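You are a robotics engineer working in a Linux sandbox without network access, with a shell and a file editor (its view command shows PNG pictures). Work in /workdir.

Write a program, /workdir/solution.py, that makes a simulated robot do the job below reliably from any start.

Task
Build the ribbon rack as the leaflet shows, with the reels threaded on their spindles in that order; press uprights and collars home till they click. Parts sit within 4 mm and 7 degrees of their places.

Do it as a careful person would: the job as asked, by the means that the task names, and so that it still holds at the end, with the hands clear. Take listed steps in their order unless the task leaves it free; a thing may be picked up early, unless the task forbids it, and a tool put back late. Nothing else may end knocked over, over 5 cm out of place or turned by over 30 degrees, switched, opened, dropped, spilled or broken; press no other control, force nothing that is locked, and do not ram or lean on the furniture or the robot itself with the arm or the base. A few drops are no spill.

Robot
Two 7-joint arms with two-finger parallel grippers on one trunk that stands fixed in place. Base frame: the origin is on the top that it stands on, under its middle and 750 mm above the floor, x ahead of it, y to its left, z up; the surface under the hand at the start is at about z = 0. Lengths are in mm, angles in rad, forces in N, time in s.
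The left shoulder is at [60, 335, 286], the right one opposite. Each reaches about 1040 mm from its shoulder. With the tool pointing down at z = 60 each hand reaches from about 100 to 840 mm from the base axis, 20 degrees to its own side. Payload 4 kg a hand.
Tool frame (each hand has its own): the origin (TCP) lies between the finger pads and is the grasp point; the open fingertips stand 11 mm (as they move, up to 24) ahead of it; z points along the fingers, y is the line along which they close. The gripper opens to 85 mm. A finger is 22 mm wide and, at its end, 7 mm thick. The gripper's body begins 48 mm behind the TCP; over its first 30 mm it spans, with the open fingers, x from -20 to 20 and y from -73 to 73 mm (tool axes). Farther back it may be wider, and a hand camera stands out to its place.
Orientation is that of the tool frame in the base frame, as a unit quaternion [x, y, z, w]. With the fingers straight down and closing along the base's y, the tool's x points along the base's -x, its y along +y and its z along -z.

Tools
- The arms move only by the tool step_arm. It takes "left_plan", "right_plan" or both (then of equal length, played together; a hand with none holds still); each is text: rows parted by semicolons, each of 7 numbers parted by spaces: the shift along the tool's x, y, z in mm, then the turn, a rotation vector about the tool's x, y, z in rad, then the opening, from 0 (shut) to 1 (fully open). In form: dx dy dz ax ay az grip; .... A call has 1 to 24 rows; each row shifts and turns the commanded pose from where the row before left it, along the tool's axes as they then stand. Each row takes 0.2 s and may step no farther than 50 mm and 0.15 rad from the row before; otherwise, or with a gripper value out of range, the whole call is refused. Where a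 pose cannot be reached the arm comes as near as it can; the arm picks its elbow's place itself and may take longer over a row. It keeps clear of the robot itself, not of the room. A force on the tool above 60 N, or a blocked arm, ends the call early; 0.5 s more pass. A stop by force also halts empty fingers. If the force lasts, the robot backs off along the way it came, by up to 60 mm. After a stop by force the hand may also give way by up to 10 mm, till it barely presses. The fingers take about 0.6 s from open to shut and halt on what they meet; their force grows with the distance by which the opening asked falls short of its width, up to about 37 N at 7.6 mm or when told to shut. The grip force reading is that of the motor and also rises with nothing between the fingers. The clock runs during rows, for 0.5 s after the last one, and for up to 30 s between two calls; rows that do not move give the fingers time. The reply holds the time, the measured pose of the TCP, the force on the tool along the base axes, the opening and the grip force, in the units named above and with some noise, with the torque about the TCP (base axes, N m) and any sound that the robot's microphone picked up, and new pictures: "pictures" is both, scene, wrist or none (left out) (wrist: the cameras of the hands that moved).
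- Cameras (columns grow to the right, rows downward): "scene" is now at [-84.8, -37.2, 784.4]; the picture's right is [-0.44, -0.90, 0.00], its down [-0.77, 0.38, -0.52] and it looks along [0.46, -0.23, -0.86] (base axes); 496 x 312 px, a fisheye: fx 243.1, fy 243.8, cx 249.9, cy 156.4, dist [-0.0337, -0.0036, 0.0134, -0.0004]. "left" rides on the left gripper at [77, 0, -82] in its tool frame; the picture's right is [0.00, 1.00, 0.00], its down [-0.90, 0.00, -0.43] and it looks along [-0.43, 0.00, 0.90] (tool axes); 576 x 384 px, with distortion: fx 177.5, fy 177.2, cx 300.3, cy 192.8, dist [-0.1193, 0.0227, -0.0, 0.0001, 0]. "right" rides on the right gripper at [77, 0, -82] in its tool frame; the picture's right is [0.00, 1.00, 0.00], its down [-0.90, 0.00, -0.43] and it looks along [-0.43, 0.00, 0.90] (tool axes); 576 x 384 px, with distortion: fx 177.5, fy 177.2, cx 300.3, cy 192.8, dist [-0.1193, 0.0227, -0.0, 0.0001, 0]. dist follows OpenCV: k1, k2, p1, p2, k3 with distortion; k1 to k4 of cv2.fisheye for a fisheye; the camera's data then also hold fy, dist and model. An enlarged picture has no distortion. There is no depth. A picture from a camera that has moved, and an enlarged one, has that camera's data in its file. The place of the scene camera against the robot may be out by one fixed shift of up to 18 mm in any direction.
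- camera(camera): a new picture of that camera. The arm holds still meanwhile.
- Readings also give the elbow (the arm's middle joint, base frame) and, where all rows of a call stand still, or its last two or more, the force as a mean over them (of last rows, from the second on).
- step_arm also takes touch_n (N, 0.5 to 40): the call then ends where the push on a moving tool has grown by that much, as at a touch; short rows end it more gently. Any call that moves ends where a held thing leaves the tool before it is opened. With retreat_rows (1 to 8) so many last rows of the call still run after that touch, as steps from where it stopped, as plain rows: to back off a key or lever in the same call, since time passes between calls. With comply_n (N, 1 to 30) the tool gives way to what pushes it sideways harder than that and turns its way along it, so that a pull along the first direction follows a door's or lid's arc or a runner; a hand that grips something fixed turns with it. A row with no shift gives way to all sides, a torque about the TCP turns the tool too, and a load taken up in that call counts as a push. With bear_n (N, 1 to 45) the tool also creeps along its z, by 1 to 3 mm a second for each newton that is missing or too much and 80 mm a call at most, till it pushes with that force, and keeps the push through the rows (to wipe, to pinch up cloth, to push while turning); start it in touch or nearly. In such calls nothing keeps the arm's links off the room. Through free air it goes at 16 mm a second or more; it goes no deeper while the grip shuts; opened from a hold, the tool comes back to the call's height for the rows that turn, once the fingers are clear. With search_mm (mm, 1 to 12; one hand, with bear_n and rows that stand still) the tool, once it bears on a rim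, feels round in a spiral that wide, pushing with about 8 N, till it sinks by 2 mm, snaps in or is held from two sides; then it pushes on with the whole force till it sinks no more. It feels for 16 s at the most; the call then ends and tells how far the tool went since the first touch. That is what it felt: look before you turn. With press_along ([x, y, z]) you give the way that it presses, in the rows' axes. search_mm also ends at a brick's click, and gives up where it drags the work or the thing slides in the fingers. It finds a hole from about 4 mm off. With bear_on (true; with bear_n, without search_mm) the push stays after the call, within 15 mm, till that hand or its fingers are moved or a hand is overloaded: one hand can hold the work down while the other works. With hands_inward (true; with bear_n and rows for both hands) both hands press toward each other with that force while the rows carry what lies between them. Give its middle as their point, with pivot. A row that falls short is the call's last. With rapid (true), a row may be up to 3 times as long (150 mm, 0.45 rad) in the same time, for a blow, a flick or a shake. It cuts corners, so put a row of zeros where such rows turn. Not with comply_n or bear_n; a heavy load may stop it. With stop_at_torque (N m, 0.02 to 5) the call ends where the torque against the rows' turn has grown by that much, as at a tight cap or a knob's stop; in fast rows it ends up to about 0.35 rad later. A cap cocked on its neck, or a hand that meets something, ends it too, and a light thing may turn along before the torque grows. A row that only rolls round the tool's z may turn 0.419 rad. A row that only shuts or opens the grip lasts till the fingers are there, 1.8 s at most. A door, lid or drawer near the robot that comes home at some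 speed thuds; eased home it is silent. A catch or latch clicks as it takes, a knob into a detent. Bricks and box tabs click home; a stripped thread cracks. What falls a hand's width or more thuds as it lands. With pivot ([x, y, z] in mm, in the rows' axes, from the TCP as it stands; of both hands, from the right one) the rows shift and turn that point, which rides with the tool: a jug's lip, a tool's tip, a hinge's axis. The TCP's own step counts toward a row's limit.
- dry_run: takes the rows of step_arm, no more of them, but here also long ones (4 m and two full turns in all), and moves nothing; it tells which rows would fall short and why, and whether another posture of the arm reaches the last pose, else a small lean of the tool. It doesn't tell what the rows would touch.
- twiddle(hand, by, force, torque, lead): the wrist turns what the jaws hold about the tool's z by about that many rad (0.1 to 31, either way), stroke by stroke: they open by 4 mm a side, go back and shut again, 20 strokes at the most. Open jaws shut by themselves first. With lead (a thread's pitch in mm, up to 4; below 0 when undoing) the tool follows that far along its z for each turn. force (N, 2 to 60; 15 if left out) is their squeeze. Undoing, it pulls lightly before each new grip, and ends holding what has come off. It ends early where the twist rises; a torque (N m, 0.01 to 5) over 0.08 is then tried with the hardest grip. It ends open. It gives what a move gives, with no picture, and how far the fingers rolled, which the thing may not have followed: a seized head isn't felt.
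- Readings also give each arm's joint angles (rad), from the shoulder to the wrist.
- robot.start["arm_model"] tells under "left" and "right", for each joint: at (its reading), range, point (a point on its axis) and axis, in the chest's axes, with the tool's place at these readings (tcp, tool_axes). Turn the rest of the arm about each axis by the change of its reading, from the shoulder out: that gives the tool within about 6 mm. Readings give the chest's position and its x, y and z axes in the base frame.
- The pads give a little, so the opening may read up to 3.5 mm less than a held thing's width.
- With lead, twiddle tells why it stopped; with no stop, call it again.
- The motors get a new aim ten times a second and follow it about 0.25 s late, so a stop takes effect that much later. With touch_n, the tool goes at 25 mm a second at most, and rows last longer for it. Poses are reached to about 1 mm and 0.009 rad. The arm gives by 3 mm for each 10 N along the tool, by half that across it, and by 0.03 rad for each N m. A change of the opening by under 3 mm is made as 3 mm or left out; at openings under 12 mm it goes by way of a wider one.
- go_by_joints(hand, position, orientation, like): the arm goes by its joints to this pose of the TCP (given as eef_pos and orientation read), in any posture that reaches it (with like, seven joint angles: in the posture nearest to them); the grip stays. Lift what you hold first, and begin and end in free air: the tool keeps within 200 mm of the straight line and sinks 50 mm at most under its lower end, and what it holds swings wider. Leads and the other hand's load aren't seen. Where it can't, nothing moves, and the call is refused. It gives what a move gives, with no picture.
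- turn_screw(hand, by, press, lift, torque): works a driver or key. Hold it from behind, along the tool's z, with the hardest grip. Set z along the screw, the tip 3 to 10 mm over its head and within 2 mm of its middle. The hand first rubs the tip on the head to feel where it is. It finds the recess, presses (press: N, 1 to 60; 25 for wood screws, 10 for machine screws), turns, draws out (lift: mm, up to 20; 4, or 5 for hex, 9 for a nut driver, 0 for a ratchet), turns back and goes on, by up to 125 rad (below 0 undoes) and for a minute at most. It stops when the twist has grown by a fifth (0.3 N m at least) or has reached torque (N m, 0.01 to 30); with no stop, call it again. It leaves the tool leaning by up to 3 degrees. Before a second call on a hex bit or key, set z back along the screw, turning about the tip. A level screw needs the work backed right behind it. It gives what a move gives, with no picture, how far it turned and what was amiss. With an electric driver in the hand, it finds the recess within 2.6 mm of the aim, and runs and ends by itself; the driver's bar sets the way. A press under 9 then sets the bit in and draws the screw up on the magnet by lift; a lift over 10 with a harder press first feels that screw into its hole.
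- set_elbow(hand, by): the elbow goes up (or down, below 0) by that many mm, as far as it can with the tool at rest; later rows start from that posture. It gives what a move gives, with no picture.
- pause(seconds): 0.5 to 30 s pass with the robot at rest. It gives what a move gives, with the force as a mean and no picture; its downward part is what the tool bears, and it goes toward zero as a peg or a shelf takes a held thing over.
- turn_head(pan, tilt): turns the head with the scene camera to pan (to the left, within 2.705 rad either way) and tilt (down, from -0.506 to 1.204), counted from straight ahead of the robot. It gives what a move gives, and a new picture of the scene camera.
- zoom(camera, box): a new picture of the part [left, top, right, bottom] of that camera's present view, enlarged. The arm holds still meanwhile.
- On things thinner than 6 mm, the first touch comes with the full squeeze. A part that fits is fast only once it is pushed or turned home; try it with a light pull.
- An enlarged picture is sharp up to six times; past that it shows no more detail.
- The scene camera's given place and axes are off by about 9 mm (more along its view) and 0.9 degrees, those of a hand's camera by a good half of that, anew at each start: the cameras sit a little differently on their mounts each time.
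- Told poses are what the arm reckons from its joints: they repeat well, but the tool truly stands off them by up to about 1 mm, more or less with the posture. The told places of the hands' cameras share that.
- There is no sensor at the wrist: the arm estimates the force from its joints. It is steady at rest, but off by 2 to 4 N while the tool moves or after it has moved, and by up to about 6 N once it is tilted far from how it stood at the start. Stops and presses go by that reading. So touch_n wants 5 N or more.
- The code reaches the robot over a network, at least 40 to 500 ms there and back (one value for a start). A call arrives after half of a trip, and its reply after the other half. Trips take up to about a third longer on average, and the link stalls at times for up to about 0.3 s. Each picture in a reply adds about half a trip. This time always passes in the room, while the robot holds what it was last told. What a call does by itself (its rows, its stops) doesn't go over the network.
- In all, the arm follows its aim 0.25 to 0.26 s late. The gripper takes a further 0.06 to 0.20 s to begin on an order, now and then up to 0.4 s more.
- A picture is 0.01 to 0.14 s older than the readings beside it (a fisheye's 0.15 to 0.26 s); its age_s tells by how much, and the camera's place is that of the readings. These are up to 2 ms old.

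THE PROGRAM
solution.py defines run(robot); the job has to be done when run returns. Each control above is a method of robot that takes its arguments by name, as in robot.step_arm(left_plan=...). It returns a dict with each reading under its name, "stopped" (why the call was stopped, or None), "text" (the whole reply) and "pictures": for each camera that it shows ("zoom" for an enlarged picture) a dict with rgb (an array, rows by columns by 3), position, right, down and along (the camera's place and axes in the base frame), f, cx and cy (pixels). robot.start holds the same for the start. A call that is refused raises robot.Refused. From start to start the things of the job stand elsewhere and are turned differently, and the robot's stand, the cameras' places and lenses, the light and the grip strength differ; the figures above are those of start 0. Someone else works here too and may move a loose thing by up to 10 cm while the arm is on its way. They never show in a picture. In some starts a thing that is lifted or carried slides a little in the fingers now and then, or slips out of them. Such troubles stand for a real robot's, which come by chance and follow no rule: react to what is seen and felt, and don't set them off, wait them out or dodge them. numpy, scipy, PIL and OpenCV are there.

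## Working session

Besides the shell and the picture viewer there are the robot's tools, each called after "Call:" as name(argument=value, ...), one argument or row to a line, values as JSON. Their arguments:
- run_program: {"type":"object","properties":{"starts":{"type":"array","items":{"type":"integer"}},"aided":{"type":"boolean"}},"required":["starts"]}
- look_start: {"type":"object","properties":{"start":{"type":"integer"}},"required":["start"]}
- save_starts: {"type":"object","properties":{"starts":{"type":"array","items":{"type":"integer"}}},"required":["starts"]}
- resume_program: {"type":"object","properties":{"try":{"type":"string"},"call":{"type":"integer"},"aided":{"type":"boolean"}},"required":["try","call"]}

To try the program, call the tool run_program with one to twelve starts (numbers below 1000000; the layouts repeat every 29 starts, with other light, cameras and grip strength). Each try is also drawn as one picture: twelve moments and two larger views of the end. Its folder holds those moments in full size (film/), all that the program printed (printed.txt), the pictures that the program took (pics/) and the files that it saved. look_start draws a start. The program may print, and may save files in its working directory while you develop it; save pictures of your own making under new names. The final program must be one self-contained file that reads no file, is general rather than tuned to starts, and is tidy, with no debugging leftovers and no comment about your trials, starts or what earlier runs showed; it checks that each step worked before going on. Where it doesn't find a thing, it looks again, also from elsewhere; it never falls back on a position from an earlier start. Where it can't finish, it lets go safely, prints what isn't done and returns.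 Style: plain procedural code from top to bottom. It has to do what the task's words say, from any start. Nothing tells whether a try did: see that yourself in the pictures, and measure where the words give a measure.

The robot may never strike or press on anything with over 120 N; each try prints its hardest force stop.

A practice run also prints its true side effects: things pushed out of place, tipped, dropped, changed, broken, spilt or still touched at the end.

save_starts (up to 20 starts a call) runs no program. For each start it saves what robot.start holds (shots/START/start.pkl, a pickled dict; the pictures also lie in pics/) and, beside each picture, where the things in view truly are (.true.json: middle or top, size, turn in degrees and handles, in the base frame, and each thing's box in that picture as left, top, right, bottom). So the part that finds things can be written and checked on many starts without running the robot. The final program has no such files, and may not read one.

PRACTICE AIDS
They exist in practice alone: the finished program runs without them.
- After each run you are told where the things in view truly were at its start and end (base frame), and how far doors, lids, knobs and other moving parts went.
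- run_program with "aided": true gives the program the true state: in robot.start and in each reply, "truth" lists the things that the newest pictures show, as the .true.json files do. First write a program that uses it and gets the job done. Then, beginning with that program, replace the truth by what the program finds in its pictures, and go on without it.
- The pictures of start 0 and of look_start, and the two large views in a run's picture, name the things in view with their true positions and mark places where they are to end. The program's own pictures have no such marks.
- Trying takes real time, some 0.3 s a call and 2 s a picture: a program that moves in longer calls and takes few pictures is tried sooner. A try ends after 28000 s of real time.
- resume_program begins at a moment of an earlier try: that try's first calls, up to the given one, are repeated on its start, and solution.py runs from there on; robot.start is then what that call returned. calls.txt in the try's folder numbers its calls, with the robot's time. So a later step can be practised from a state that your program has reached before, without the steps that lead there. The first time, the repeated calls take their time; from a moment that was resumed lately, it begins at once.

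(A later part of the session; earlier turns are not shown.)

Call:
run_program(
  starts=[20,21,22,23,24,25,26,27,28,30,32,37],
)

```text
start 20: the program ran to its end; ended at 1055 s after 537 calls; force stops 0; side effects: none; picture: runs/024_start20/film.png
truly, at the start (base frame, mm): ribbon rack base middle [488.0, -46.0, 12.0], turned 85.0 degrees; reel spindle middle [596.0, -317.0, 19.0], turned 64.0 degrees; narrow ribbon reel middle [405.0, 218.0, 16.0], turned 100.0 degrees; narrow ribbon reel middle [626.0, 296.0, 18.0], turned 90.0 degrees; narrow ribbon reel middle [540.0, 124.0, 18.0], turned 90.0 degrees; narrow ribbon reel middle [433.0, 300.0, 18.0], turned -73.0 degrees; narrow ribbon reel middle [707.0, 216.0, 10.0], turned -111.0 degrees; reel spindle middle [480.0, -215.0, 84.0], turned 90.0 degrees; wide ribbon reel middle [411.0, 144.0, 20.0], turned 84.0 degrees; wide ribbon reel middle [540.0, 296.0, 21.0], turned 90.0 degrees; wide ribbon reel middle [677.0, -29.0, 13.0], turned -126.0 degrees; wide ribbon reel middle [572.0, 220.0, 21.0], turned 101.0 degrees; guide bar middle [674.0, -347.0, 12.0], turned -60.0 degrees; rack upright middle [483.0, -405.0, 69.0], turned 90.0 degrees; rack upright middle [483.0, -345.0, 69.0], turned 90.0 degrees; spindle collar middle [570.0, -280.0, 13.0], turned 90.0 degrees
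truly, at the end (base frame, mm): ribbon rack base middle [486.0, -45.0, 12.0], turned 85.0 degrees; reel spindle middle [497.0, -47.0, 69.0], turned 175.0 degrees; narrow ribbon reel middle [431.0, -84.0, 118.0], turned 175.0 degrees; narrow ribbon reel middle [433.0, -63.0, 118.0], turned -5.0 degrees; narrow ribbon reel middle [435.0, -42.0, 118.0], turned -5.0 degrees; narrow ribbon reel middle [436.0, -22.0, 118.0], turned 175.0 degrees; narrow ribbon reel middle [437.0, -2.0, 118.0], turned 175.0 degrees; reel spindle middle [435.0, -41.0, 119.0], turned -5.0 degrees; wide ribbon reel middle [494.0, -88.0, 68.0], turned -5.0 degrees; wide ribbon reel middle [496.0, -63.0, 68.0], turned -4.0 degrees; wide ribbon reel middle [498.0, -37.0, 68.0], turned 175.0 degrees; wide ribbon reel middle [500.0, -12.0, 68.0], turned -5.0 degrees; guide bar middle [545.0, -52.0, 50.0], turned 85.0 degrees; rack upright middle [481.0, -111.0, 72.0], turned 85.0 degrees; rack upright middle [491.0, 20.0, 72.0], turned 85.0 degrees; spindle collar middle [501.0, 6.0, 69.0], turned -5.0 degrees
Looking again: the fingers missed the pink.
The rack is built.
cpu 100

start 21: the program ran to its end; ended at 1285 s after 632 calls; force stops 0; side effects: none; picture: runs/024_start21/film.png
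truly, at the start (base frame, mm): ribbon rack base middle [499.0, -56.0, 12.0], turned 85.0 degrees; reel spindle middle [534.0, -282.0, 27.0], turned -128.0 degrees; narrow ribbon reel middle [391.0, 214.0, 14.0], turned -55.0 degrees; narrow ribbon reel middle [697.0, 195.0, 10.0], turned -1.0 degrees; narrow ribbon reel middle [526.0, 161.0, 18.0], turned -39.0 degrees; narrow ribbon reel middle [465.0, 304.0, 18.0], turned 96.0 degrees; narrow ribbon reel middle [691.0, 308.0, 14.0], turned -90.0 degrees; reel spindle middle [503.0, -221.0, 30.0], turned -112.0 degrees; wide ribbon reel middle [433.0, 110.0, 21.0], turned 150.0 degrees; wide ribbon reel middle [540.0, 296.0, 21.0], turned 90.0 degrees; wide ribbon reel middle [651.0, -35.0, 13.0], turned -176.0 degrees; wide ribbon reel middle [618.0, 201.0, 21.0], turned 30.0 degrees; guide bar middle [653.0, -345.0, 13.0], turned 18.0 degrees; rack upright middle [483.0, -405.0, 69.0], turned 90.0 degrees; rack upright middle [483.0, -345.0, 69.0], turned 90.0 degrees; spindle collar middle [412.0, -442.0, 10.0], turned -180.0 degrees
truly, at the end (base frame, mm): ribbon rack base middle [496.0, -56.0, 12.0], turned 85.0 degrees; reel spindle middle [445.0, -51.0, 119.0], turned 175.0 degrees; narrow ribbon reel middle [441.0, -95.0, 118.0], turned -5.0 degrees; narrow ribbon reel middle [443.0, -74.0, 118.0], turned -5.0 degrees; narrow ribbon reel middle [445.0, -54.0, 118.0], turned -5.0 degrees; narrow ribbon reel middle [446.0, -33.0, 118.0], turned 175.0 degrees; narrow ribbon reel middle [448.0, -13.0, 118.0], turned 175.0 degrees; reel spindle middle [508.0, -57.0, 69.0], turned 175.0 degrees; wide ribbon reel middle [504.0, -98.0, 68.0], turned -5.0 degrees; wide ribbon reel middle [507.0, -72.0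, 68.0], turned -5.0 degrees; wide ribbon reel middle [509.0, -47.0, 68.0], turned -5.0 degrees; wide ribbon reel middle [511.0, -22.0, 68.0], turned -5.0 degrees; guide bar middle [555.0, -60.0, 50.0], turned -95.0 degrees; rack upright middle [490.0, -122.0, 72.0], turned 85.0 degrees; rack upright middle [502.0, 9.0, 72.0], turned 85.0 degrees; spindle collar middle [513.0, -4.0, 69.0], turned -5.0 degrees
Looking again: the bar is not to be seen.
Looking again: the bar slipped out.
Looking again: the bar slipped out.
The rack is built.
cpu 143

start 22: the program ran to its end; ended at 1184 s after 578 calls; force stops 0; side effects: none; picture: runs/024_start22/film.png
truly, at the start (base frame, mm): ribbon rack base middle [481.0, -41.0, 12.0], turned 85.0 degrees; reel spindle middle [495.0, -484.0, 11.0], turned 57.0 degrees; narrow ribbon reel middle [391.0, 221.0, 14.0], turned -175.0 degrees; narrow ribbon reel middle [668.0, 308.0, 17.0], turned 41.0 degrees; narrow ribbon reel middle [542.0, 124.0, 18.0], turned 92.0 degrees; narrow ribbon reel middle [450.0, 293.0, 18.0], turned 92.0 degrees; narrow ribbon reel middle [657.0, 217.0, 18.0], turned -79.0 degrees; reel spindle middle [511.0, -216.0, 16.0], turned -162.0 degrees; wide ribbon reel middle [438.0, 121.0, 21.0], turned 58.0 degrees; wide ribbon reel middle [536.0, 296.0, 21.0], turned 92.0 degrees; wide ribbon reel middle [676.0, -82.0, 13.0], turned 10.0 degrees; wide ribbon reel middle [539.0, 210.0, 21.0], turned 92.0 degrees; guide bar middle [647.0, -430.0, 12.0], turned -65.0 degrees; rack upright middle [484.0, -410.0, 69.0], turned 91.0 degrees; rack upright middle [483.0, -350.0, 69.0], turned 91.0 degrees; spindle collar middle [531.0, -292.0, 13.0], turned 159.0 degrees
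truly, at the end (base frame, mm): ribbon rack base middle [480.0, -41.0, 12.0], turned 85.0 degrees; reel spindle middle [491.0, -42.0, 69.0], turned 175.0 degrees; narrow ribbon reel middle [424.0, -80.0, 118.0], turned 175.0 degrees; narrow ribbon reel middle [426.0, -59.0, 118.0], turned -5.0 degrees; narrow ribbon reel middle [428.0, -39.0, 118.0], turned -5.0 degrees; narrow ribbon reel middle [429.0, -19.0, 118.0], turned -5.0 degrees; narrow ribbon reel middle [431.0, 1.0, 118.0], turned 175.0 degrees; reel spindle middle [428.0, -37.0, 119.0], turned 175.0 degrees; wide ribbon reel middle [488.0, -82.0, 68.0], turned -5.0 degrees; wide ribbon reel middle [490.0, -57.0, 68.0], turned -5.0 degrees; wide ribbon reel middle [492.0, -31.0, 68.0], turned 175.0 degrees; wide ribbon reel middle [494.0, -6.0, 68.0], turned -5.0 degrees; guide bar middle [537.0, -46.0, 50.0], turned -95.0 degrees; rack upright middle [474.0, -107.0, 72.0], turned 85.0 degrees; rack upright middle [484.0, 25.0, 72.0], turned 85.0 degrees; spindle collar middle [495.0, 12.0, 69.0], turned 175.0 degrees
Looking again: there is no way to carry the lower roll.
The rack is built.
cpu 121

start 23: the program ran to its end; ended at 1177 s after 506 calls; force stops 0; side effects: none; picture: runs/024_start23/film.png
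truly, at the start (base frame, mm): ribbon rack base middle [473.0, -52.0, 12.0], turned -95.0 degrees; reel spindle middle [717.0, -234.0, 11.0], turned 175.0 degrees; narrow ribbon reel middle [380.0, 230.0, 10.0], turned 173.0 degrees; narrow ribbon reel middle [680.0, 300.0, 15.0], turned 146.0 degrees; narrow ribbon reel middle [540.0, 124.0, 18.0], turned 90.0 degrees; narrow ribbon reel middle [456.0, 314.0, 18.0], turned -102.0 degrees; narrow ribbon reel middle [709.0, 193.0, 10.0], turned 78.0 degrees; reel spindle middle [480.0, -215.0, 84.0], turned 90.0 degrees; wide ribbon reel middle [426.0, 126.0, 21.0], turned 120.0 degrees; wide ribbon reel middle [568.0, 315.0, 21.0], turned -173.0 degrees; wide ribbon reel middle [674.0, -12.0, 13.0], turned 146.0 degrees; wide ribbon reel middle [523.0, 215.0, 21.0], turned 44.0 degrees; guide bar middle [671.0, -389.0, 12.0], turned 48.0 degrees; rack upright middle [483.0, -405.0, 69.0], turned 90.0 degrees; rack upright middle [483.0, -345.0, 69.0], turned 90.0 degrees; spindle collar middle [542.0, -289.0, 13.0], turned 72.0 degrees
truly, at the end (base frame, mm): ribbon rack base middle [474.0, -53.0, 12.0], turned -94.0 degrees; reel spindle middle [463.0, -53.0, 69.0], turned 176.0 degrees; narrow ribbon reel middle [528.0, -15.0, 118.0], turned -4.0 degrees; narrow ribbon reel middle [527.0, -35.0, 118.0], turned -4.0 degrees; narrow ribbon reel middle [525.0, -56.0, 118.0], turned 176.0 degrees; narrow ribbon reel middle [524.0, -77.0, 118.0], turned -4.0 degrees; narrow ribbon reel middle [522.0, -97.0, 118.0], turned 176.0 degrees; reel spindle middle [525.0, -58.0, 119.0], turned 176.0 degrees; wide ribbon reel middle [466.0, -12.0, 68.0], turned 176.0 degrees; wide ribbon reel middle [464.0, -37.0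, 68.0], turned 176.0 degrees; wide ribbon reel middle [462.0, -63.0, 68.0], turned 176.0 degrees; wide ribbon reel middle [460.0, -88.0, 68.0], turned -4.0 degrees; guide bar middle [416.0, -48.0, 50.0], turned 86.0 degrees; rack upright middle [480.0, 13.0, 72.0], turned -94.0 degrees; rack upright middle [470.0, -119.0, 72.0], turned -95.0 degrees; spindle collar middle [459.0, -106.0, 69.0], turned 176.0 degrees
Looking again: the spindle 1 is not to be seen.
The rack is built.
cpu 116

start 24: the program ran to its end; ended at 641 s after 293 calls; force stops 0; side effects: none; picture: runs/024_start24/film.png
truly, at the start (base frame, mm): ribbon rack base middle [482.0, -68.0, 12.0], turned -95.0 degrees; reel spindle middle [480.0, -275.0, 84.0], turned 90.0 degrees; narrow ribbon reel middle [394.0, 204.0, 14.0], turned -158.0 degrees; narrow ribbon reel middle [681.0, 291.0, 15.0], turned 22.0 degrees; narrow ribbon reel middle [540.0, 124.0, 18.0], turned 90.0 degrees; narrow ribbon reel middle [454.0, 296.0, 18.0], turned 90.0 degrees; narrow ribbon reel middle [626.0, 210.0, 18.0], turned 90.0 degrees; reel spindle middle [480.0, -215.0, 84.0], turned 90.0 degrees; wide ribbon reel middle [408.0, 101.0, 19.0], turned -122.0 degrees; wide ribbon reel middle [583.0, 288.0, 21.0], turned 119.0 degrees; wide ribbon reel middle [636.0, -18.0, 13.0], turned 80.0 degrees; wide ribbon reel middle [540.0, 210.0, 21.0], turned 90.0 degrees; guide bar middle [598.0, -366.0, 14.0], turned -80.0 degrees; rack upright middle [483.0, -405.0, 69.0], turned 90.0 degrees; rack upright middle [483.0, -345.0, 69.0], turned 90.0 degrees; spindle collar middle [663.0, -320.0, 13.0], turned 61.0 degrees
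truly, at the end (base frame, mm): ribbon rack base middle [482.0, -68.0, 12.0], turned -95.0 degrees; reel spindle middle [480.0, -275.0, 84.0], turned 90.0 degrees; narrow ribbon reel middle [394.0, 204.0, 14.0], turned -158.0 degrees; narrow ribbon reel middle [681.0, 291.0, 15.0], turned 22.0 degrees; narrow ribbon reel middle [540.0, 124.0, 18.0], turned 90.0 degrees; narrow ribbon reel middle [454.0, 296.0, 18.0], turned 90.0 degrees; narrow ribbon reel middle [626.0, 210.0, 18.0], turned 90.0 degrees; reel spindle middle [480.0, -215.0, 84.0], turned 90.0 degrees; wide ribbon reel middle [408.0, 101.0, 19.0], turned -122.0 degrees; wide ribbon reel middle [583.0, 288.0, 21.0], turned 119.0 degrees; wide ribbon reel middle [636.0, -18.0, 13.0], turned 80.0 degrees; wide ribbon reel middle [540.0, 210.0, 21.0], turned 90.0 degrees; guide bar middle [598.0, -366.0, 14.0], turned -80.0 degrees; rack upright middle [489.0, -2.0, 72.0], turned -95.0 degrees; rack upright middle [477.0, -133.0, 72.0], turned -95.0 degrees; spindle collar middle [663.0, -320.0, 13.0], turned 61.0 degrees
Looking again: the left hand was stopped: out of reach.
Looking again: the left hand was stopped: out of reach.
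Looking again: the left hand was stopped: out of reach.
Looking again: the left hand was stopped: out of reach.
Looking again: the left hand was stopped: out of reach.
Looking again: the left hand was stopped: out of reach.
Stopped, because the left hand was stopped: out of reach. Not done: threading the upper roll, laying in the upper roll, threading the lower roll, laying in the lower roll, laying in the bar, the last look.
cpu 100

start 25: the program ran to its end; ended at 946 s after 515 calls; force stops 0; side effects: none; picture: runs/024_start25/film.png
truly, at the start (base frame, mm): ribbon rack base middle [491.0, -62.0, 12.0], turned 87.0 degrees; reel spindle middle [398.0, -462.0, 11.0], turned 57.0 degrees; narrow ribbon reel middle [439.0, 224.0, 18.0], turned -116.0 degrees; narrow ribbon reel middle [711.0, 295.0, 10.0], turned 55.0 degrees; narrow ribbon reel middle [540.0, 124.0, 18.0], turned 90.0 degrees; narrow ribbon reel middle [449.0, 311.0, 18.0], turned 41.0 degrees; narrow ribbon reel middle [626.0, 210.0, 18.0], turned 90.0 degrees; reel spindle middle [480.0, -215.0, 84.0], turned 90.0 degrees; wide ribbon reel middle [419.0, 102.0, 21.0], turned -146.0 degrees; wide ribbon reel middle [540.0, 296.0, 21.0], turned 90.0 degrees; wide ribbon reel middle [651.0, 8.0, 13.0], turned -105.0 degrees; wide ribbon reel middle [540.0, 210.0, 21.0], turned 90.0 degrees; guide bar middle [632.0, -369.0, 14.0], turned 102.0 degrees; rack upright middle [483.0, -405.0, 69.0], turned 90.0 degrees; rack upright middle [483.0, -345.0, 69.0], turned 90.0 degrees; spindle collar middle [603.0, -338.0, 13.0], turned -175.0 degrees
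truly, at the end (base frame, mm): ribbon rack base middle [490.0, -61.0, 12.0], turned 87.0 degrees; narrow ribbon reel middle [437.0, -101.0, 118.0], turned 177.0 degrees; narrow ribbon reel middle [438.0, -80.0, 118.0], turned -3.0 degrees; narrow ribbon reel middle [439.0, -59.0, 118.0], turned -3.0 degrees; narrow ribbon reel middle [439.0, -39.0, 118.0], turned -3.0 degrees; narrow ribbon reel middle [441.0, -19.0, 118.0], turned -3.0 degrees; reel spindle middle [439.0, -58.0, 119.0], turned -3.0 degrees; wide ribbon reel middle [500.0, -102.0, 68.0], turned 177.0 degrees; wide ribbon reel middle [501.0, -76.0, 68.0], turned -3.0 degrees; wide ribbon reel middle [502.0, -50.0, 68.0], turned 177.0 degrees; wide ribbon reel middle [504.0, -25.0, 68.0], turned -3.0 degrees; guide bar middle [549.0, -63.0, 50.0], turned -93.0 degrees; rack upright middle [487.0, -127.0, 72.0], turned 87.0 degrees; rack upright middle [493.0, 5.0, 72.0], turned 87.0 degrees; spindle collar middle [505.0, -8.0, 69.0], turned 177.0 degrees; spindle collar middle [441.0, -4.0, 119.0], turned -3.0 degrees
The rack is built.
cpu 94

start 26: the program ran to its end; ended at 1157 s after 519 calls; force stops 0; side effects: none; picture: runs/024_start26/film.png
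truly, at the start (base frame, mm): ribbon rack base middle [501.0, -87.0, 12.0], turned 95.0 degrees; reel spindle middle [480.0, -325.0, 84.0], turned 90.0 degrees; narrow ribbon reel middle [396.0, 166.0, 15.0], turned -49.0 degrees; narrow ribbon reel middle [626.0, 246.0, 18.0], turned 90.0 degrees; narrow ribbon reel middle [540.0, 74.0, 18.0], turned 90.0 degrees; narrow ribbon reel middle [454.0, 246.0, 18.0], turned 90.0 degrees; narrow ribbon reel middle [654.0, 168.0, 18.0], turned 4.0 degrees; reel spindle middle [480.0, -265.0, 84.0], turned 90.0 degrees; wide ribbon reel middle [396.0, 67.0, 17.0], turned 3.0 degrees; wide ribbon reel middle [540.0, 246.0, 21.0], turned 90.0 degrees; wide ribbon reel middle [702.0, -90.0, 13.0], turned 4.0 degrees; wide ribbon reel middle [540.0, 160.0, 21.0], turned 90.0 degrees; guide bar middle [608.0, -429.0, 14.0], turned 97.0 degrees; rack upright middle [483.0, -455.0, 69.0], turned 90.0 degrees; rack upright middle [483.0, -395.0, 69.0], turned 90.0 degrees; spindle collar middle [664.0, -365.0, 13.0], turned -32.0 degrees
truly, at the end (base frame, mm): ribbon rack base middle [499.0, -86.0, 12.0], turned 95.0 degrees; reel spindle middle [448.0, -90.0, 119.0], turned -175.0 degrees; narrow ribbon reel middle [452.0, -133.0, 118.0], turned 5.0 degrees; narrow ribbon reel middle [450.0, -112.0, 118.0], turned -175.0 degrees; narrow ribbon reel middle [448.0, -91.0, 118.0], turned -175.0 degrees; narrow ribbon reel middle [446.0, -71.0, 118.0], turned -175.0 degrees; narrow ribbon reel middle [445.0, -51.0, 118.0], turned 5.0 degrees; reel spindle middle [510.0, -84.0, 69.0], turned -175.0 degrees; wide ribbon reel middle [513.0, -124.0, 68.0], turned 5.0 degrees; wide ribbon reel middle [511.0, -98.0, 68.0], turned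 5.0 degrees; wide ribbon reel middle [509.0, -73.0, 68.0], turned -175.0 degrees; wide ribbon reel middle [507.0, -48.0, 68.0], turned 5.0 degrees; guide bar middle [557.0, -80.0, 50.0], turned 95.0 degrees; rack upright middle [504.0, -151.0, 72.0], turned 95.0 degrees; rack upright middle [493.0, -20.0, 72.0], turned 95.0 degrees; spindle collar middle [444.0, -36.0, 119.0], turned 5.0 degrees
Looking again: the spindle 2 is not where it was.
The rack is built.
cpu 91

start 27: the program ran to its end; ended at 1216 s after 580 calls; force stops 0; side effects: none; picture: runs/024_start27/film.png
truly, at the start (base frame, mm): ribbon rack base middle [521.0, -68.0, 12.0], turned 91.0 degrees; reel spindle middle [569.0, -463.0, 11.0], turned 102.0 degrees; narrow ribbon reel middle [390.0, 210.0, 14.0], turned 115.0 degrees; narrow ribbon reel middle [686.0, 288.0, 14.0], turned -77.0 degrees; narrow ribbon reel middle [540.0, 124.0, 18.0], turned 90.0 degrees; narrow ribbon reel middle [472.0, 296.0, 18.0], turned -87.0 degrees; narrow ribbon reel middle [626.0, 210.0, 18.0], turned 90.0 degrees; reel spindle middle [486.0, -217.0, 84.0], turned 91.0 degrees; wide ribbon reel middle [399.0, 111.0, 18.0], turned -158.0 degrees; wide ribbon reel middle [600.0, 293.0, 21.0], turned 33.0 degrees; wide ribbon reel middle [672.0, 89.0, 19.0], turned 144.0 degrees; wide ribbon reel middle [540.0, 210.0, 21.0], turned 90.0 degrees; guide bar middle [658.0, -308.0, 24.0], turned 91.0 degrees; rack upright middle [493.0, -407.0, 69.0], turned 91.0 degrees; rack upright middle [491.0, -347.0, 69.0], turned 91.0 degrees; spindle collar middle [577.0, -280.0, 13.0], turned 91.0 degrees
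truly, at the end (base frame, mm): ribbon rack base middle [518.0, -68.0, 12.0], turned 91.0 degrees; reel spindle middle [530.0, -68.0, 69.0], turned 1.0 degrees; narrow ribbon reel middle [468.0, -113.0, 118.0], turned -179.0 degrees; narrow ribbon reel middle [468.0, -91.0, 118.0], turned 1.0 degrees; narrow ribbon reel middle [467.0, -71.0, 118.0], turned -179.0 degrees; narrow ribbon reel middle [467.0, -51.0, 118.0], turned 1.0 degrees; narrow ribbon reel middle [467.0, -31.0, 118.0], turned -179.0 degrees; reel spindle middle [467.0, -69.0, 119.0], turned -179.0 degrees; wide ribbon reel middle [530.0, -108.0, 68.0], turned 1.0 degrees; wide ribbon reel middle [530.0, -83.0, 68.0], turned -179.0 degrees; wide ribbon reel middle [530.0, -57.0, 68.0], turned 1.0 degrees; wide ribbon reel middle [529.0, -32.0, 68.0], turned -179.0 degrees; guide bar middle [577.0, -66.0, 50.0], turned 91.0 degrees; rack upright middle [519.0, -134.0, 72.0], turned 91.0 degrees; rack upright middle [517.0, -2.0, 72.0], turned 91.0 degrees; spindle collar middle [466.0, -16.0, 119.0], turned -179.0 degrees
Looking again: the teal does not go in.
The rack is built.
cpu 113

start 28: the program ran to its end; ended at 1031 s after 526 calls; force stops 0; side effects: none; picture: runs/024_start28/film.png
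truly, at the start (base frame, mm): ribbon rack base middle [507.0, -47.0, 12.0], turned 91.0 degrees; reel spindle middle [613.0, -334.0, 19.0], turned -170.0 degrees; narrow ribbon reel middle [490.0, 200.0, 18.0], turned -89.0 degrees; narrow ribbon reel middle [692.0, 300.0, 14.0], turned 19.0 degrees; narrow ribbon reel middle [540.0, 124.0, 18.0], turned 90.0 degrees; narrow ribbon reel middle [419.0, 314.0, 18.0], turned -105.0 degrees; narrow ribbon reel middle [684.0, 201.0, 15.0], turned 166.0 degrees; reel spindle middle [517.0, -218.0, 17.0], turned -156.0 degrees; wide ribbon reel middle [431.0, 99.0, 21.0], turned -104.0 degrees; wide ribbon reel middle [540.0, 296.0, 21.0], turned 90.0 degrees; wide ribbon reel middle [668.0, -41.0, 13.0], turned -107.0 degrees; wide ribbon reel middle [580.0, 205.0, 21.0], turned -83.0 degrees; guide bar middle [705.0, -311.0, 8.0], turned -80.0 degrees; rack upright middle [483.0, -405.0, 69.0], turned 90.0 degrees; rack upright middle [483.0, -345.0, 69.0], turned 90.0 degrees; spindle collar middle [643.0, -431.0, 13.0], turned -29.0 degrees
truly, at the end (base frame, mm): ribbon rack base middle [507.0, -47.0, 12.0], turned 91.0 degrees; reel spindle middle [517.0, -47.0, 69.0], turned -179.0 degrees; narrow ribbon reel middle [456.0, -90.0, 118.0], turned -179.0 degrees; narrow ribbon reel middle [455.0, -70.0, 118.0], turned 1.0 degrees; narrow ribbon reel middle [455.0, -49.0, 118.0], turned 1.0 degrees; narrow ribbon reel middle [454.0, -28.0, 118.0], turned -179.0 degrees; narrow ribbon reel middle [454.0, -8.0, 118.0], turned -179.0 degrees; reel spindle middle [454.0, -47.0, 119.0], turned -179.0 degrees; wide ribbon reel middle [518.0, -88.0, 68.0], turned -179.0 degrees; wide ribbon reel middle [518.0,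 -63.0, 68.0], turned 1.0 degrees; wide ribbon reel middle [517.0, -37.0, 68.0], turned -179.0 degrees; wide ribbon reel middle [517.0, -11.0, 68.0], turned -179.0 degrees; guide bar middle [565.0, -46.0, 50.0], turned -89.0 degrees; rack upright middle [507.0, -113.0, 72.0], turned 91.0 degrees; rack upright middle [505.0, 19.0, 72.0], turned 91.0 degrees; spindle collar middle [453.0, 7.0, 119.0], turned 1.0 degrees
The rack is built.
cpu 110

start 30: the program ran to its end; ended at 1361 s after 703 calls; force stops 0; side effects: none; picture: runs/024_start30/film.png
truly, at the start (base frame, mm): ribbon rack base middle [478.0, -55.0, 12.0], turned 81.0 degrees; reel spindle middle [601.0, -211.0, 18.0], turned -49.0 degrees; narrow ribbon reel middle [465.0, 199.0, 18.0], turned 106.0 degrees; narrow ribbon reel middle [642.0, 308.0, 18.0], turned -160.0 degrees; narrow ribbon reel middle [540.0, 124.0, 18.0], turned 90.0 degrees; narrow ribbon reel middle [449.0, 305.0, 18.0], turned -20.0 degrees; narrow ribbon reel middle [681.0, 207.0, 15.0], turned 7.0 degrees; reel spindle middle [480.0, -215.0, 84.0], turned 90.0 degrees; wide ribbon reel middle [402.0, 110.0, 18.0], turned -49.0 degrees; wide ribbon reel middle [540.0, 296.0, 21.0], turned 90.0 degrees; wide ribbon reel middle [678.0, 27.0, 13.0], turned 55.0 degrees; wide ribbon reel middle [540.0, 210.0, 21.0], turned 90.0 degrees; guide bar middle [596.0, -323.0, 16.0], turned -79.0 degrees; rack upright middle [483.0, -405.0, 69.0], turned 90.0 degrees; rack upright middle [483.0, -345.0, 69.0], turned 90.0 degrees; spindle collar middle [714.0, -328.0, 5.0], turned 168.0 degrees
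truly, at the end (base frame, mm): ribbon rack base middle [477.0, -55.0, 12.0], turned 81.0 degrees; reel spindle middle [487.0, -56.0, 69.0], turned -9.0 degrees; narrow ribbon reel middle [419.0, -89.0, 118.0], turned 171.0 degrees; narrow ribbon reel middle [423.0, -68.0, 118.0], turned 171.0 degrees; narrow ribbon reel middle [426.0, -48.0, 118.0], turned 171.0 degrees; narrow ribbon reel middle [430.0, -28.0, 118.0], turned -9.0 degrees; narrow ribbon reel middle [432.0, -8.0, 118.0], turned -9.0 degrees; reel spindle middle [426.0, -46.0, 119.0], turned 171.0 degrees; wide ribbon reel middle [481.0, -96.0, 68.0], turned -9.0 degrees; wide ribbon reel middle [485.0, -71.0, 68.0], turned 171.0 degrees; wide ribbon reel middle [489.0, -46.0, 68.0], turned -9.0 degrees; wide ribbon reel middle [493.0, -20.0, 68.0], turned 171.0 degrees; guide bar middle [534.0, -63.0, 50.0], turned -99.0 degrees; rack upright middle [466.0, -120.0, 72.0], turned 81.0 degrees; rack upright middle [486.0, 10.0, 72.0], turned 81.0 degrees; spindle collar middle [435.0, 7.0, 119.0], turned 171.0 degrees
Looking again: the blue does not go in.
Looking again: the spindle 1 is not where it was.
Looking again: the spindle 1 is not where it was.
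Looking again: the white is not where it was.
The rack is built.
cpu 131

start 32: the program ran to its end; ended at 953 s after 510 calls; force stops 0; side effects: none; picture: runs/024_start32/film.png
truly, at the start (base frame, mm): ribbon rack base middle [583.0, -65.0, 12.0], turned 176.0 degrees; reel spindle middle [471.0, -283.0, 84.0], turned 95.0 degrees; narrow ribbon reel middle [454.0, 210.0, 18.0], turned 90.0 degrees; narrow ribbon reel middle [705.0, 287.0, 10.0], turned 17.0 degrees; narrow ribbon reel middle [540.0, 124.0, 18.0], turned 90.0 degrees; narrow ribbon reel middle [454.0, 296.0, 18.0], turned 90.0 degrees; narrow ribbon reel middle [626.0, 210.0, 18.0], turned 90.0 degrees; reel spindle middle [466.0, -223.0, 84.0], turned 95.0 degrees; wide ribbon reel middle [345.0, 203.0, 13.0], turned 132.0 degrees; wide ribbon reel middle [540.0, 296.0, 21.0], turned 90.0 degrees; wide ribbon reel middle [628.0, 80.0, 19.0], turned -40.0 degrees; wide ribbon reel middle [540.0, 210.0, 21.0], turned 90.0 degrees; guide bar middle [686.0, -295.0, 12.0], turned -65.0 degrees; rack upright middle [485.0, -412.0, 69.0], turned 95.0 degrees; rack upright middle [480.0, -352.0, 69.0], turned 95.0 degrees; spindle collar middle [688.0, -347.0, 10.0], turned -71.0 degrees
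truly, at the end (base frame, mm): ribbon rack base middle [584.0, -66.0, 12.0], turned 175.0 degrees; reel spindle middle [579.0, -117.0, 119.0], turned -95.0 degrees; narrow ribbon reel middle [622.0, -120.0, 118.0], turned -95.0 degrees; narrow ribbon reel middle [602.0, -119.0, 118.0], turned 85.0 degrees; narrow ribbon reel middle [581.0, -117.0, 118.0], turned -95.0 degrees; narrow ribbon reel middle [561.0, -115.0, 118.0], turned -94.0 degrees; narrow ribbon reel middle [540.0, -114.0, 118.0], turned -95.0 degrees; reel spindle middle [583.0, -54.0, 69.0], turned -95.0 degrees; wide ribbon reel middle [624.0, -57.0, 68.0], turned -95.0 degrees; wide ribbon reel middle [599.0, -55.0, 68.0], turned -95.0 degrees; wide ribbon reel middle [572.0, -53.0, 68.0], turned 85.0 degrees; wide ribbon reel middle [547.0, -51.0, 68.0], turned -95.0 degrees; guide bar middle [589.0, -8.0, 50.0], turned -5.0 degrees; rack upright middle [649.0, -72.0, 72.0], turned 175.0 degrees; rack upright middle [518.0, -61.0, 72.0], turned 175.0 degrees; spindle collar middle [530.0, -49.0, 69.0], turned 85.0 degrees
The rack is built.
cpu 83

start 37: the program ran to its end; ended at 1734 s after 766 calls; force stops 0; side effects: none; picture: runs/024_start37/film.png
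truly, at the start (base frame, mm): ribbon rack base middle [536.0, -65.0, 12.0], turned -169.0 degrees; reel spindle middle [594.0, -391.0, 14.0], turned -160.0 degrees; narrow ribbon reel middle [396.0, 197.0, 15.0], turned -90.0 degrees; narrow ribbon reel middle [626.0, 296.0, 18.0], turned 90.0 degrees; narrow ribbon reel middle [540.0, 124.0, 18.0], turned 90.0 degrees; narrow ribbon reel middle [454.0, 296.0, 18.0], turned 90.0 degrees; narrow ribbon reel middle [688.0, 199.0, 14.0], turned 106.0 degrees; reel spindle middle [480.0, -215.0, 84.0], turned 90.0 degrees; wide ribbon reel middle [398.0, 90.0, 17.0], turned -75.0 degrees; wide ribbon reel middle [540.0, 296.0, 21.0], turned 90.0 degrees; wide ribbon reel middle [705.0, -96.0, 13.0], turned 12.0 degrees; wide ribbon reel middle [547.0, 199.0, 21.0], turned -74.0 degrees; guide bar middle [442.0, -457.0, 8.0], turned 167.0 degrees; rack upright middle [483.0, -405.0, 69.0], turned 90.0 degrees; rack upright middle [483.0, -345.0, 69.0], turned 90.0 degrees; spindle collar middle [692.0, -398.0, 9.0], turned 72.0 degrees
truly, at the end (base frame, mm): ribbon rack base middle [541.0, -16.0, 12.0], turned 170.0 degrees; reel spindle middle [532.0, -67.0, 119.0], turned -100.0 degrees; narrow ribbon reel middle [575.0, -75.0, 118.0], turned -100.0 degrees; narrow ribbon reel middle [554.0, -71.0, 118.0], turned 81.0 degrees; narrow ribbon reel middle [534.0, -68.0, 118.0], turned 80.0 degrees; narrow ribbon reel middle [514.0, -64.0, 118.0], turned 80.0 degrees; narrow ribbon reel middle [494.0, -61.0, 118.0], turned 80.0 degrees; reel spindle middle [431.0, -166.0, 84.0], turned 72.0 degrees; wide ribbon reel middle [397.0, 92.0, 17.0], turned -73.0 degrees; wide ribbon reel middle [541.0, 298.0, 21.0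], turned 90.0 degrees; wide ribbon reel middle [705.0, -96.0, 13.0], turned 12.0 degrees; wide ribbon reel middle [547.0, 201.0, 21.0], turned -74.0 degrees; guide bar middle [442.0, -457.0, 8.0], turned 167.0 degrees; rack upright middle [606.0, -28.0, 72.0], turned 170.0 degrees; rack upright middle [476.0, -5.0, 72.0], turned 170.0 degrees; spindle collar middle [479.0, -58.0, 119.0], turned 80.0 degrees
Looking again: the base is not where it was.
Looking again: the red does not go in.
Looking again: the red does not go in.
Looking again: the red does not go in.
Looking again: the green is not where it was.
Looking again: the spindle 1 is not to be seen.
Looking again: the spindle 1 is not to be seen.
Looking again: the spindle 1 is not to be seen.
Looking again: the spindle 1 is not to be seen.
Looking again: the spindle 1 is not to be seen.
Looking again: the spindle 1 is not to be seen.
Stopped, because the spindle 1 is not to be seen. Not done: threading the lower roll, laying in the lower roll, laying in the bar, the last look.
cpu 256
```

```bash
cd /workdir; cat lg.sh; grep -n "TROUBLE" runs/024_start24/log.txt | head -3; grep -B8 -A3 -m1 "TROUBLE" runs/024_start24/log.txt | cut -c1-420; grep "out of reach" runs/024_start24/log.txt | grep step_arm | cut -c1-400
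```

```text
#!/bin/bash
# lg.sh run from to
cut -c1-330 runs/$1/log.txt | sed -e 's/ q\[[^]]*\]//' -e 's/the force on the tool changed by as much as was asked.*/TOUCH/' -e "s/, 'press_along.*}/}/" -e 's/step_arm //' -e 's/stopped in row/st/' -e 's/(\(left\|right\) hand)//' | awk -v a=$2 -v b=$3 '{n=$1; gsub(/\[/,"",n); if(n+0>=a && n+0<=b) print}'
170:[148 t295.8] TROUBLE the left hand was stopped: out of reach
205:[170 t348.0] TROUBLE the left hand was stopped: out of reach
243:[195 t411.3] TROUBLE the left hand was stopped: out of reach
  142 step_arm right 3r  t270.0 p[474.9, -0.4, 105.7] e[-0.2 -0.3  0.2] F[-0.3, 1.0, 0.5] w0.0 q[ 0.2  0.9 -0.9  1.5  0.7  1.1  1.8] 
  143 step_arm right 2r  t271.1 p[474.1, -0.3, 134.7] e[-1.  -0.2 -0.4] F[-0.3, 0.2, -1.4] w0.0 q[ 0.2  0.9 -0.9  1.4  0.7  1.2  1.9] 
[143 t271.1] grip case 44 spindle 2 left pitch 55 z 84 cpu 1.3
  144 step_arm right 22r  t284.5 p[440.4, -560.0, 345.3] e[0.4 0.  0.3] F[-0.3, 0.2, 0.9] w0.0 q[-1.   0.4 -0.8  1.3  0.3  1.5  1.9] 
  145 go_by_joints right 1r  t285.7 p[440.0, -560.3, 345.0] e[ 0.  -0.3  0. ] F[0.4, -0.4, 0.2] w0.0 q[-1.1  0.4 -0.9  1.3  0.3  1.5  1.8] 
  146 step_arm left 3r  t287.6 p[440.4, 559.5, 344.5] e[ 0.4 -0.5 -0.5] F[-0.5, 0.4, 0.4] w22.3 q[-1.1  0.4 -0.9  1.3  0.3  1.5  1.8] 
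  147 step_arm left 15r  t292.0 p[423.5, 163.4, 239.9] e[-1.8  0.1  0.8] F[0.4, 1.3, -1.6] w22.3 q[-0.2  0.3 -1.1  2.1  0.9  0.9  0.8] 
  148 step_arm left 15r  t295.8 p[406.8, -223.8, 136.7] e[-3.8  9.6  3.4] F[2.6, 1.0, -2.5] w22.3 q[ 1.1  1.2 -0.6  1.1  1.5  1.6  0.9] 
[148 t295.8] TROUBLE the left hand was stopped: out of reach
  149 step_arm left 4r  t298.1 p[406.6, -224.6, 199.4] e[-0.2 -0.8 -0.6] F[2.3, 0.7, -1.8] w22.3 q[ 1.1  1.1 -0.7  1.   1.5  1.7  1. ] 
  150 step_arm left 3r  t300.4 p[407.4, -224.7, 200.0] e[ 0.6 -0.9  0. ] F[3.1, 1.6, -0.8] w84.9 q[ 1.1  1.1 -0.7  1.   1.5  1.7  1. ] 
  151 step_arm left 21r  t305.2 p[508.1, 320.0, 344.5] e[-0.  -0.3 -0.5] F[0.5, -1.2, -0.5] w84.9 q[-0.7  0.7 -1.4  1.3  0.7  1.7  2.6] 
```

```bash
cd /workdir; grep -v "^  " runs/024_start37/log.txt | grep -n "TROUBLE\|stock\|tray\|spindle" | cut -c1-230 | head -90
```

```text
1:[13 t26.5] bench case 0 {'base': (array([536.9, -59.1]), -170), 'tray': (array([ 542.1, -312.9]), 90), 'mat': (array([540.7, 215.9]), -1), 'leaflet': (array([330.4, -65.8]), 92)}
4:[44 t82.1] fit 0 k3 c44 rest tray 0.75 d[-7.7  2.7 -0.1] r[ 0.   0.  -0.3] at [ 534.4 -310.2   -0.1]
9:[64 t117.2] fit 4 k8 c64 rest tray 0.85 d[ 5.2  0.3 -0.1] r[0.  0.  0.2] at [ 539.5 -309.9   -0.2]
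12:[64 t117.2] fit 7 k11 c64 rest spindle 1 0.32 d[0.1 0.  0. ] r[-0.2  0.5  0. ] at [ 474.7 -274.9    8.9]
13:[64 t117.2] fit 8 k12 c64 rest spindle 1 0.28 d[-0.  0.  0.] r[-0.1  2.9  0. ] at [ 474.6 -274.9    8.9]
14:[64 t117.2] fit 9 k13 c64 rest spindle 1 0.21 d[ 0.  0. -0.] r[ 3.  -1.7  0. ] at [ 474.6 -274.9    8.9]
16:[64 t117.2] fit 11 k15 c64 rest spindle 2 0.47 d[ 0.1 -0.1 -0. ] r[ 2.7  2.5 -0. ] at [ 475.  -215.     8.9]
17:[64 t117.2] fit 12 k16 c64 rest spindle 2 0.63 d[-0.1 -0.1  0. ] r[-0.2  1.4  0. ] at [ 474.8 -215.     8.9]
18:[64 t117.2] fit 13 k17 c64 rest spindle 2 0.52 d[ 0.1  0.  -0. ] r[-0.   1.6  0. ] at [ 475.  -214.9    8.9]
30:[71 t146.6] fit 25 k29 c71 rest spindle 1 0.84 d[ 0.2  0.  -0.7] r[-0. -0.  0.] at [ 619.4 -460.5   16.8]
31:[71 t146.6] fit 26 k30 c71 close spindle 1 0.86 d[-1.9 -0.4  0.8] r[-1.4 -0.6 -1. ] at [ 619.4 -460.5   16.8]
33:[71 t146.6] fit 27 k30 c71 close spindle 1 0.86 d[-1.9 -0.4  0.8] r[-1.4 -0.6 -1. ] at [ 619.4 -460.5   16.8]
35:[71 t146.6] close spindle 1 True 2
36:[75 t152.7] fit 28 k31 c75 rest spindle 2 0.34 d[-7.1  3.3 23.3] r[-0.8 -0.2 -0.1] at [ 460.2 -186.2   39.2]
37:[75 t152.7] fit 29 k32 c75 close spindle 2 0.41 d[ 1.7  5.1 -0.1] r[-0.3 -0.1  2.4] at [ 467.3 -189.4   15.9]
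39:[75 t152.7] fit 30 k32 c75 close spindle 2 0.26 d[ 1.7  5.1 -0.1] r[-0.3 -0.1  2.4] at [ 467.3 -189.4   15.9]
41:[75 t152.7] close spindle 2 False 2
42:[80 t159.5] fit 31 k33 c80 rest spindle 2 0.24 d[ 0.9 -3.9  0.9] r[-0.   0.2 -2. ] at [ 605.7 -157.5   28.2]
43:[80 t159.5] fit 32 k34 c80 close spindle 2 0.22 d[141.5  19.9  11.3] r[ -14.6   -2.4 -178.8] at [ 604.9 -153.6   27.3]
45:[80 t159.5] fit 33 k34 c80 close spindle 2 0.25 d[141.5  19.9  11.3] r[ -14.6   -2.4 -178.8] at [ 604.9 -153.6   27.3]
47:[80 t159.5] close spindle 2 False 2
66:[101 t229.9] stock 41 LOST ['spindle 2'] {'upright 1': ([477.0, -345.0, 69.0], 0), 'upright 2': ([483.0, -405.0, 69.0], 0), 'red': ([395.0, 197.0, 15.0], 10), 'orange': ([625.0, 295.0, 18.0], 0), 'teal': ([545.0, 198.0, 21.0], 
68:[105 t239.6] fit 43 k43 c105 rest tray 0.91 d[5.3 0.2 0. ] r[-0.  -0.1  0.3] at [ 539.7 -310.    -0.1]
71:[108 t242.2] fit 45 k46 c108 rest tray 0.90 d[ 0.3 -0.   0. ] r[-0. -0. -0.] at [ 540.  -310.1   -0.1]
75:[116 t254.2] TROUBLE the base is not where it was
81:[153 t330.2] fit 53 k55 c153 rest tray 0.12 d[-8.6  2.2 -0. ] r[-0.  -0.   1.6] at [ 531.4 -307.8   -0.1]
82:[153 t330.2] fit 54 k56 c153 rest tray 0.16 d[-9.1 -2.1 -0. ] r[0.  0.  2.6] at [ 530.9 -312.2   -0.1]
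83:[153 t330.2] fit 55 k57 c153 rest tray 0.12 d[-9.3  1.8 -0. ] r[-0.  -0.   1.4] at [ 530.8 -308.3   -0.1]
84:[153 t330.2] fit 56 k58 c153 rest tray 0.94 d[-58.4  43.3   0. ] r[-0.  0. -4.] at [ 481.6 -266.7   -0.1]
97:[153 t330.2] fit 69 k71 c153 rest spindle 1 0.27 d[-11.7  -6.7   0.3] r[-0.2 -0.1  1.3] at [ 607.8 -467.1   16.6]
98:[153 t330.2] fit 70 k72 c153 rest spindle 1 0.34 d[-1.4  5.  -1.3] r[ 4.4  1.5 -2. ] at [ 618.1 -455.4   15.1]
103:[160 t360.1] fit 75 k77 c160 rest spindle 2 0.87 d[-0.  -0.1  0.2] r[-0.3 -0.2 -0.1] at [ 612.2 -461.    16.7]
104:[160 t360.1] fit 76 k78 c160 close spindle 2 0.89 d[-4.3  4.2  0.7] r[-1.2 -1.  -0.7] at [ 612.2 -461.    16.7]
106:[160 t360.1] fit 77 k78 c160 close spindle 2 0.86 d[-4.3  4.2  0.7] r[-1.2 -1.  -0.7] at [ 612.2 -461.    16.7]
108:[160 t360.1] close spindle 2 True 2
115:[165 t368.6] stock 81 LOST ['spindle 1'] {'upright 1': ([483.0, -345.0, 81.0], 0), 'upright 2': ([418.0, -359.0, 69.0], 0), 'red': ([395.0, 197.0, 15.0], 10), 'orange': ([625.0, 295.0, 18.0], 0), 'teal': ([545.0, 198.0, 21.0],
122:[195 t417.6] fit 85 k88 c195 rest tray 0.88 d[ 0.  -0.3  0.1] r[-0.  -0.   0.2] at [ 481.6 -267.1   -0. ]
127:[213 t444.9] grip case 93 spindle 2 right pitch 55 z 59 cpu 1.2
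128:[218 t456.8] fit 90 k94 c218 rest spindle 2 0.89 d[-0.9  0.1  0.3] r[-0.1 -0.1 -0. ] at [ 611.5 -461.    16.6]
129:[225 t469.4] fit 91 k95 c225 held spindle 2 0.89 d[-3.   3.2 -1.4] r[0.5 0.3 0. ] at [ 421.3 -225.6   32.4]
130:[226 t469.4] fit 92 k96 c226 rest tray 0.81 d[-0.3 -0.7  0.2] r[ 0.   0.  -0.3] at [ 481.3 -267.8    0.2]
131:[231 t474.9] fit 93 k97 c231 held spindle 2 0.91 d[ 1.1 -1.1 -0.3] r[-1.3 -1.1 -0. ] at [ 425.1 -230.1   24.8]
132:[237 t481.6] fit 94 k98 c237 rest spindle 2 0.80 d[ 0.3 -0.3 -0. ] r[ 2.3  1.9 -0. ] at [ 424.3 -228.8    9.1]
136:[252 t515.2] fit 97 k102 c252 rest spindle 2 0.95 d[-1.  -0.8 -0. ] r[-2.7 -1.6  0. ] at [ 423.3 -229.6    9.1]
138:[266 t559.5] fit 99 k104 c266 rest spindle 2 0.95 d[ 0.  -0.3 -0. ] r[ 1.5 -0.  -0. ] at [ 423.3 -230.     9.1]
140:[280 t604.6] fit 101 k106 c280 rest spindle 2 0.94 d[ 0.3  0.7 -0. ] r[ 1.7 -0.4 -0. ] at [ 423.7 -229.3    9.1]
141:[290 t648.2] TROUBLE the red does not go in
144:[320 t693.0] fit 103 k109 c320 rest tray 0.86 d[-0.1  0.6  0.2] r[0.  0.  0.3] at [ 481.2 -267.2    0.4]
157:[320 t693.0] fit 116 k122 c320 rest spindle 2 0.66 d[-0.3  0.4  0. ] r[0.4 3.3 0.1] at [ 423.4 -228.9    9.1]
160:[320 t693.0] close spindle 1 False 0
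161:[320 t693.0] stock 126 LOST ['spindle 1'] {'red': ([397.0, 199.0, 15.0], 10), 'orange': ([625.0, 295.0, 18.0], 0), 'teal': ([545.0, 198.0, 21.0], 0), 'yellow': ([539.0, 123.0, 18.0], 0), 'pink': ([539.0, 295.0, 21.0], 0), 'gre
165:[333 t731.6] fit 121 k130 c333 rest spindle 2 0.80 d[-1.5 -0.6  0. ] r[-0.9 -2.  -0.1] at [ 421.9 -229.5    9.1]
167:[344 t760.6] fit 123 k132 c344 rest spindle 2 0.95 d[ 1.1 -0.  -0. ] r[-2.7 -0.8  0. ] at [ 423.  -229.5    9.1]
169:[357 t803.8] fit 125 k134 c357 rest spindle 2 0.94 d[ 0.6 -0.7 -0. ] r[-0.1 -0.3  0. ] at [ 423.6 -230.2    9.1]
170:[367 t845.9] TROUBLE the red does not go in
173:[396 t889.0] fit 127 k137 c396 rest tray 0.85 d[ 5.5  2.8 -0.1] r[0. 0. 1.] at [ 486.7 -264.9    0.1]
187:[396 t889.0] fit 141 k151 c396 rest spindle 2 0.79 d[0.4 0.8 0. ] r[ 2.2 -2.   0. ] at [ 428.8 -227.6    9.1]
190:[403 t919.3] fit 144 k154 c403 rest spindle 1 0.39 d[ 0.1  0.2 -0.1] r[-0.  -0.  -0.1] at [ 186.1 -582.9   37.5]
191:[403 t919.3] fit 145 k155 c403 close spindle 1 0.37 d[ 8.9  2.2 21.6] r[-4.3  9.3  3.8] at [ 186.  -583.    37.6]
193:[403 t919.3] fit 146 k155 c403 close spindle 1 0.42 d[ 8.9  2.2 21.6] r[-4.3  9.3  3.8] at [ 186.  -583.    37.6]
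195:[403 t919.3] close spindle 1 False 2
196:[414 t944.1] fit 147 k156 c414 rest spindle 1 0.45 d[ -2.4 -11.5   5.5] r[-0.1 -1.8  0.8] at [ 306.7 -133.1   16.1]
197:[414 t944.1] fit 148 k157 c414 close spindle 1 0.28 d[-2.2  5.9 -5.4] r[-0.   2.  -4.2] at [ 309.1 -121.6   10.6]
199:[414 t944.1] fit 149 k157 c414 close spindle 1 0.38 d[-2.2  5.9 -5.4] r[-0.   2.  -4.2] at [ 309.1 -121.6   10.6]
201:[414 t944.1] close spindle 1 False 2
202:[414 t944.1] stock 158 LOST ['spindle 1'] {'red': ([398.0, 199.0, 14.0], 10), 'orange': ([625.0, 295.0, 18.0], 0), 'teal': ([545.0, 198.0, 21.0], 0), 'yellow': ([539.0, 123.0, 18.0], 0), 'pink': ([539.0, 295.0, 21.0], 0), 'gre
206:[425 t966.0] fit 152 k162 c425 rest spindle 2 0.96 d[-0.7  0.1 -0. ] r[ 1.8 -2.1  0. ] at [ 427.7 -228.4    9.1]
208:[439 t1011.9] fit 154 k164 c439 rest spindle 2 0.92 d[-0.5 -1.1 -0. ] r[-1.5 -0.4 -0.1] at [ 427.2 -229.4    9.1]
210:[452 t1056.5] fit 156 k166 c452 rest spindle 2 0.93 d[ 0.1 -0.2 -0. ] r[-0.9  0.1 -0. ] at [ 427.3 -229.6    9.1]
211:[461 t1097.8] TROUBLE the red does not go in
214:[490 t1142.1] fit 158 k169 c490 rest tray 0.85 d[-0.7 -1.5  0.2] r[0.  0.  0.1] at [ 486.  -266.5    0.3]
227:[490 t1142.1] fit 171 k182 c490 rest spindle 2 0.82 d[ 0.1  0.  -0. ] r[-0.7  0.2 -0. ] at [ 427.4 -229.6    9.1]
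230:[490 t1142.1] stock 185 LOST ['spindle 1'] {'red': ([398.0, 199.0, 14.0], 11), 'orange': ([625.0, 295.0, 18.0], 0), 'teal': ([545.0, 198.0, 21.0], 0), 'yellow': ([539.0, 123.0, 18.0], 0), 'pink': ([539.0, 295.0, 21.0], 0), 'gr
234:[503 t1180.8] fit 176 k189 c503 rest spindle 2 0.96 d[ 0.1  0.4 -0. ] r[-0.1  0.1 -0. ] at [ 427.4 -229.2    9.1]
239:[522 t1223.6] fit 180 k194 c522 rest spindle 2 0.95 d[-0.4 -0.1 -0. ] r[ 0.2  2.3 -0. ] at [ 427.  -229.4    9.1]
244:[541 t1261.2] fit 184 k199 c541 rest spindle 2 0.95 d[-0.5 -0.2 -0. ] r[-0.   0.1 -0. ] at [ 426.6 -229.6    9.1]
248:[551 t1283.4] TROUBLE the green is not where it was
250:[569 t1305.4] fit 187 k204 c569 rest tray 0.82 d[-1.8  0.3  0. ] r[ 0.   0.  -0.3] at [ 484.9 -264.7    0.2]
265:[575 t1335.3] fit 202 k219 c575 rest spindle 1 0.32 d[ 0.  -0.2 -0. ] r[ 0.2 -0.   0.1] at [703.9 380.9  48.2]
266:[575 t1335.3] fit 203 k220 c575 close spindle 1 0.32 d[-18.1  -9.8  32.2] r[-6.4 -0.  -3. ] at [703.9 381.2  48.2]
268:[575 t1335.3] close spindle 1 False 1
269:[577 t1337.9] fit 204 k221 c577 rest spindle 1 0.51 d[ 0.1 -1.   3.3] r[-0.   2.2  0.6] at [574.8 538.6  17.9]
270:[577 t1337.9] fit 205 k222 c577 close spindle 1 0.51 d[-170.7    4.     1.9] r[  -8.4    0.1 -178.8] at [574.8 538.6  17.9]
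272:[577 t1337.9] close spindle 1 False 1
273:[577 t1337.9] stock 223 LOST ['spindle 1'] {'red': ([427.0, -229.0, 40.0], 1), 'orange': ([427.0, -229.0, 60.0], 1), 'teal': ([545.0, 198.0, 21.0], 0), 'yellow': ([427.0, -228.0, 80.0], 1), 'pink': ([539.0, 295.0, 21.0], 0), '
277:[589 t1364.9] fit 208 k227 c589 rest spindle 2 0.95 d[-0.5  0.1 -0. ] r[ 0.   0.2 -0. ] at [ 426.1 -229.5    9.1]
282:[610 t1420.3] fit 212 k232 c610 rest spindle 2 0.93 d[ 0.2  0.2 -0. ] r[-0.2 -0.3  0. ] at [ 426.3 -229.3    9.1]
287:[630 t1458.4] fit 216 k237 c630 rest spindle 2 0.69 d[0.3 0.1 0. ] r[ 0.5  0.3 -0. ] at [ 426.6 -229.3    9.1]
289:[646 t1485.5] fit 217 k239 c646 rest tray 0.97 d[-1.1 -1.1 -0.1] r[-0.  -0.  -0.5] at [ 485.6 -266.     0. ]
295:[660 t1508.6] TROUBLE the spindle 1 is not to be seen
```

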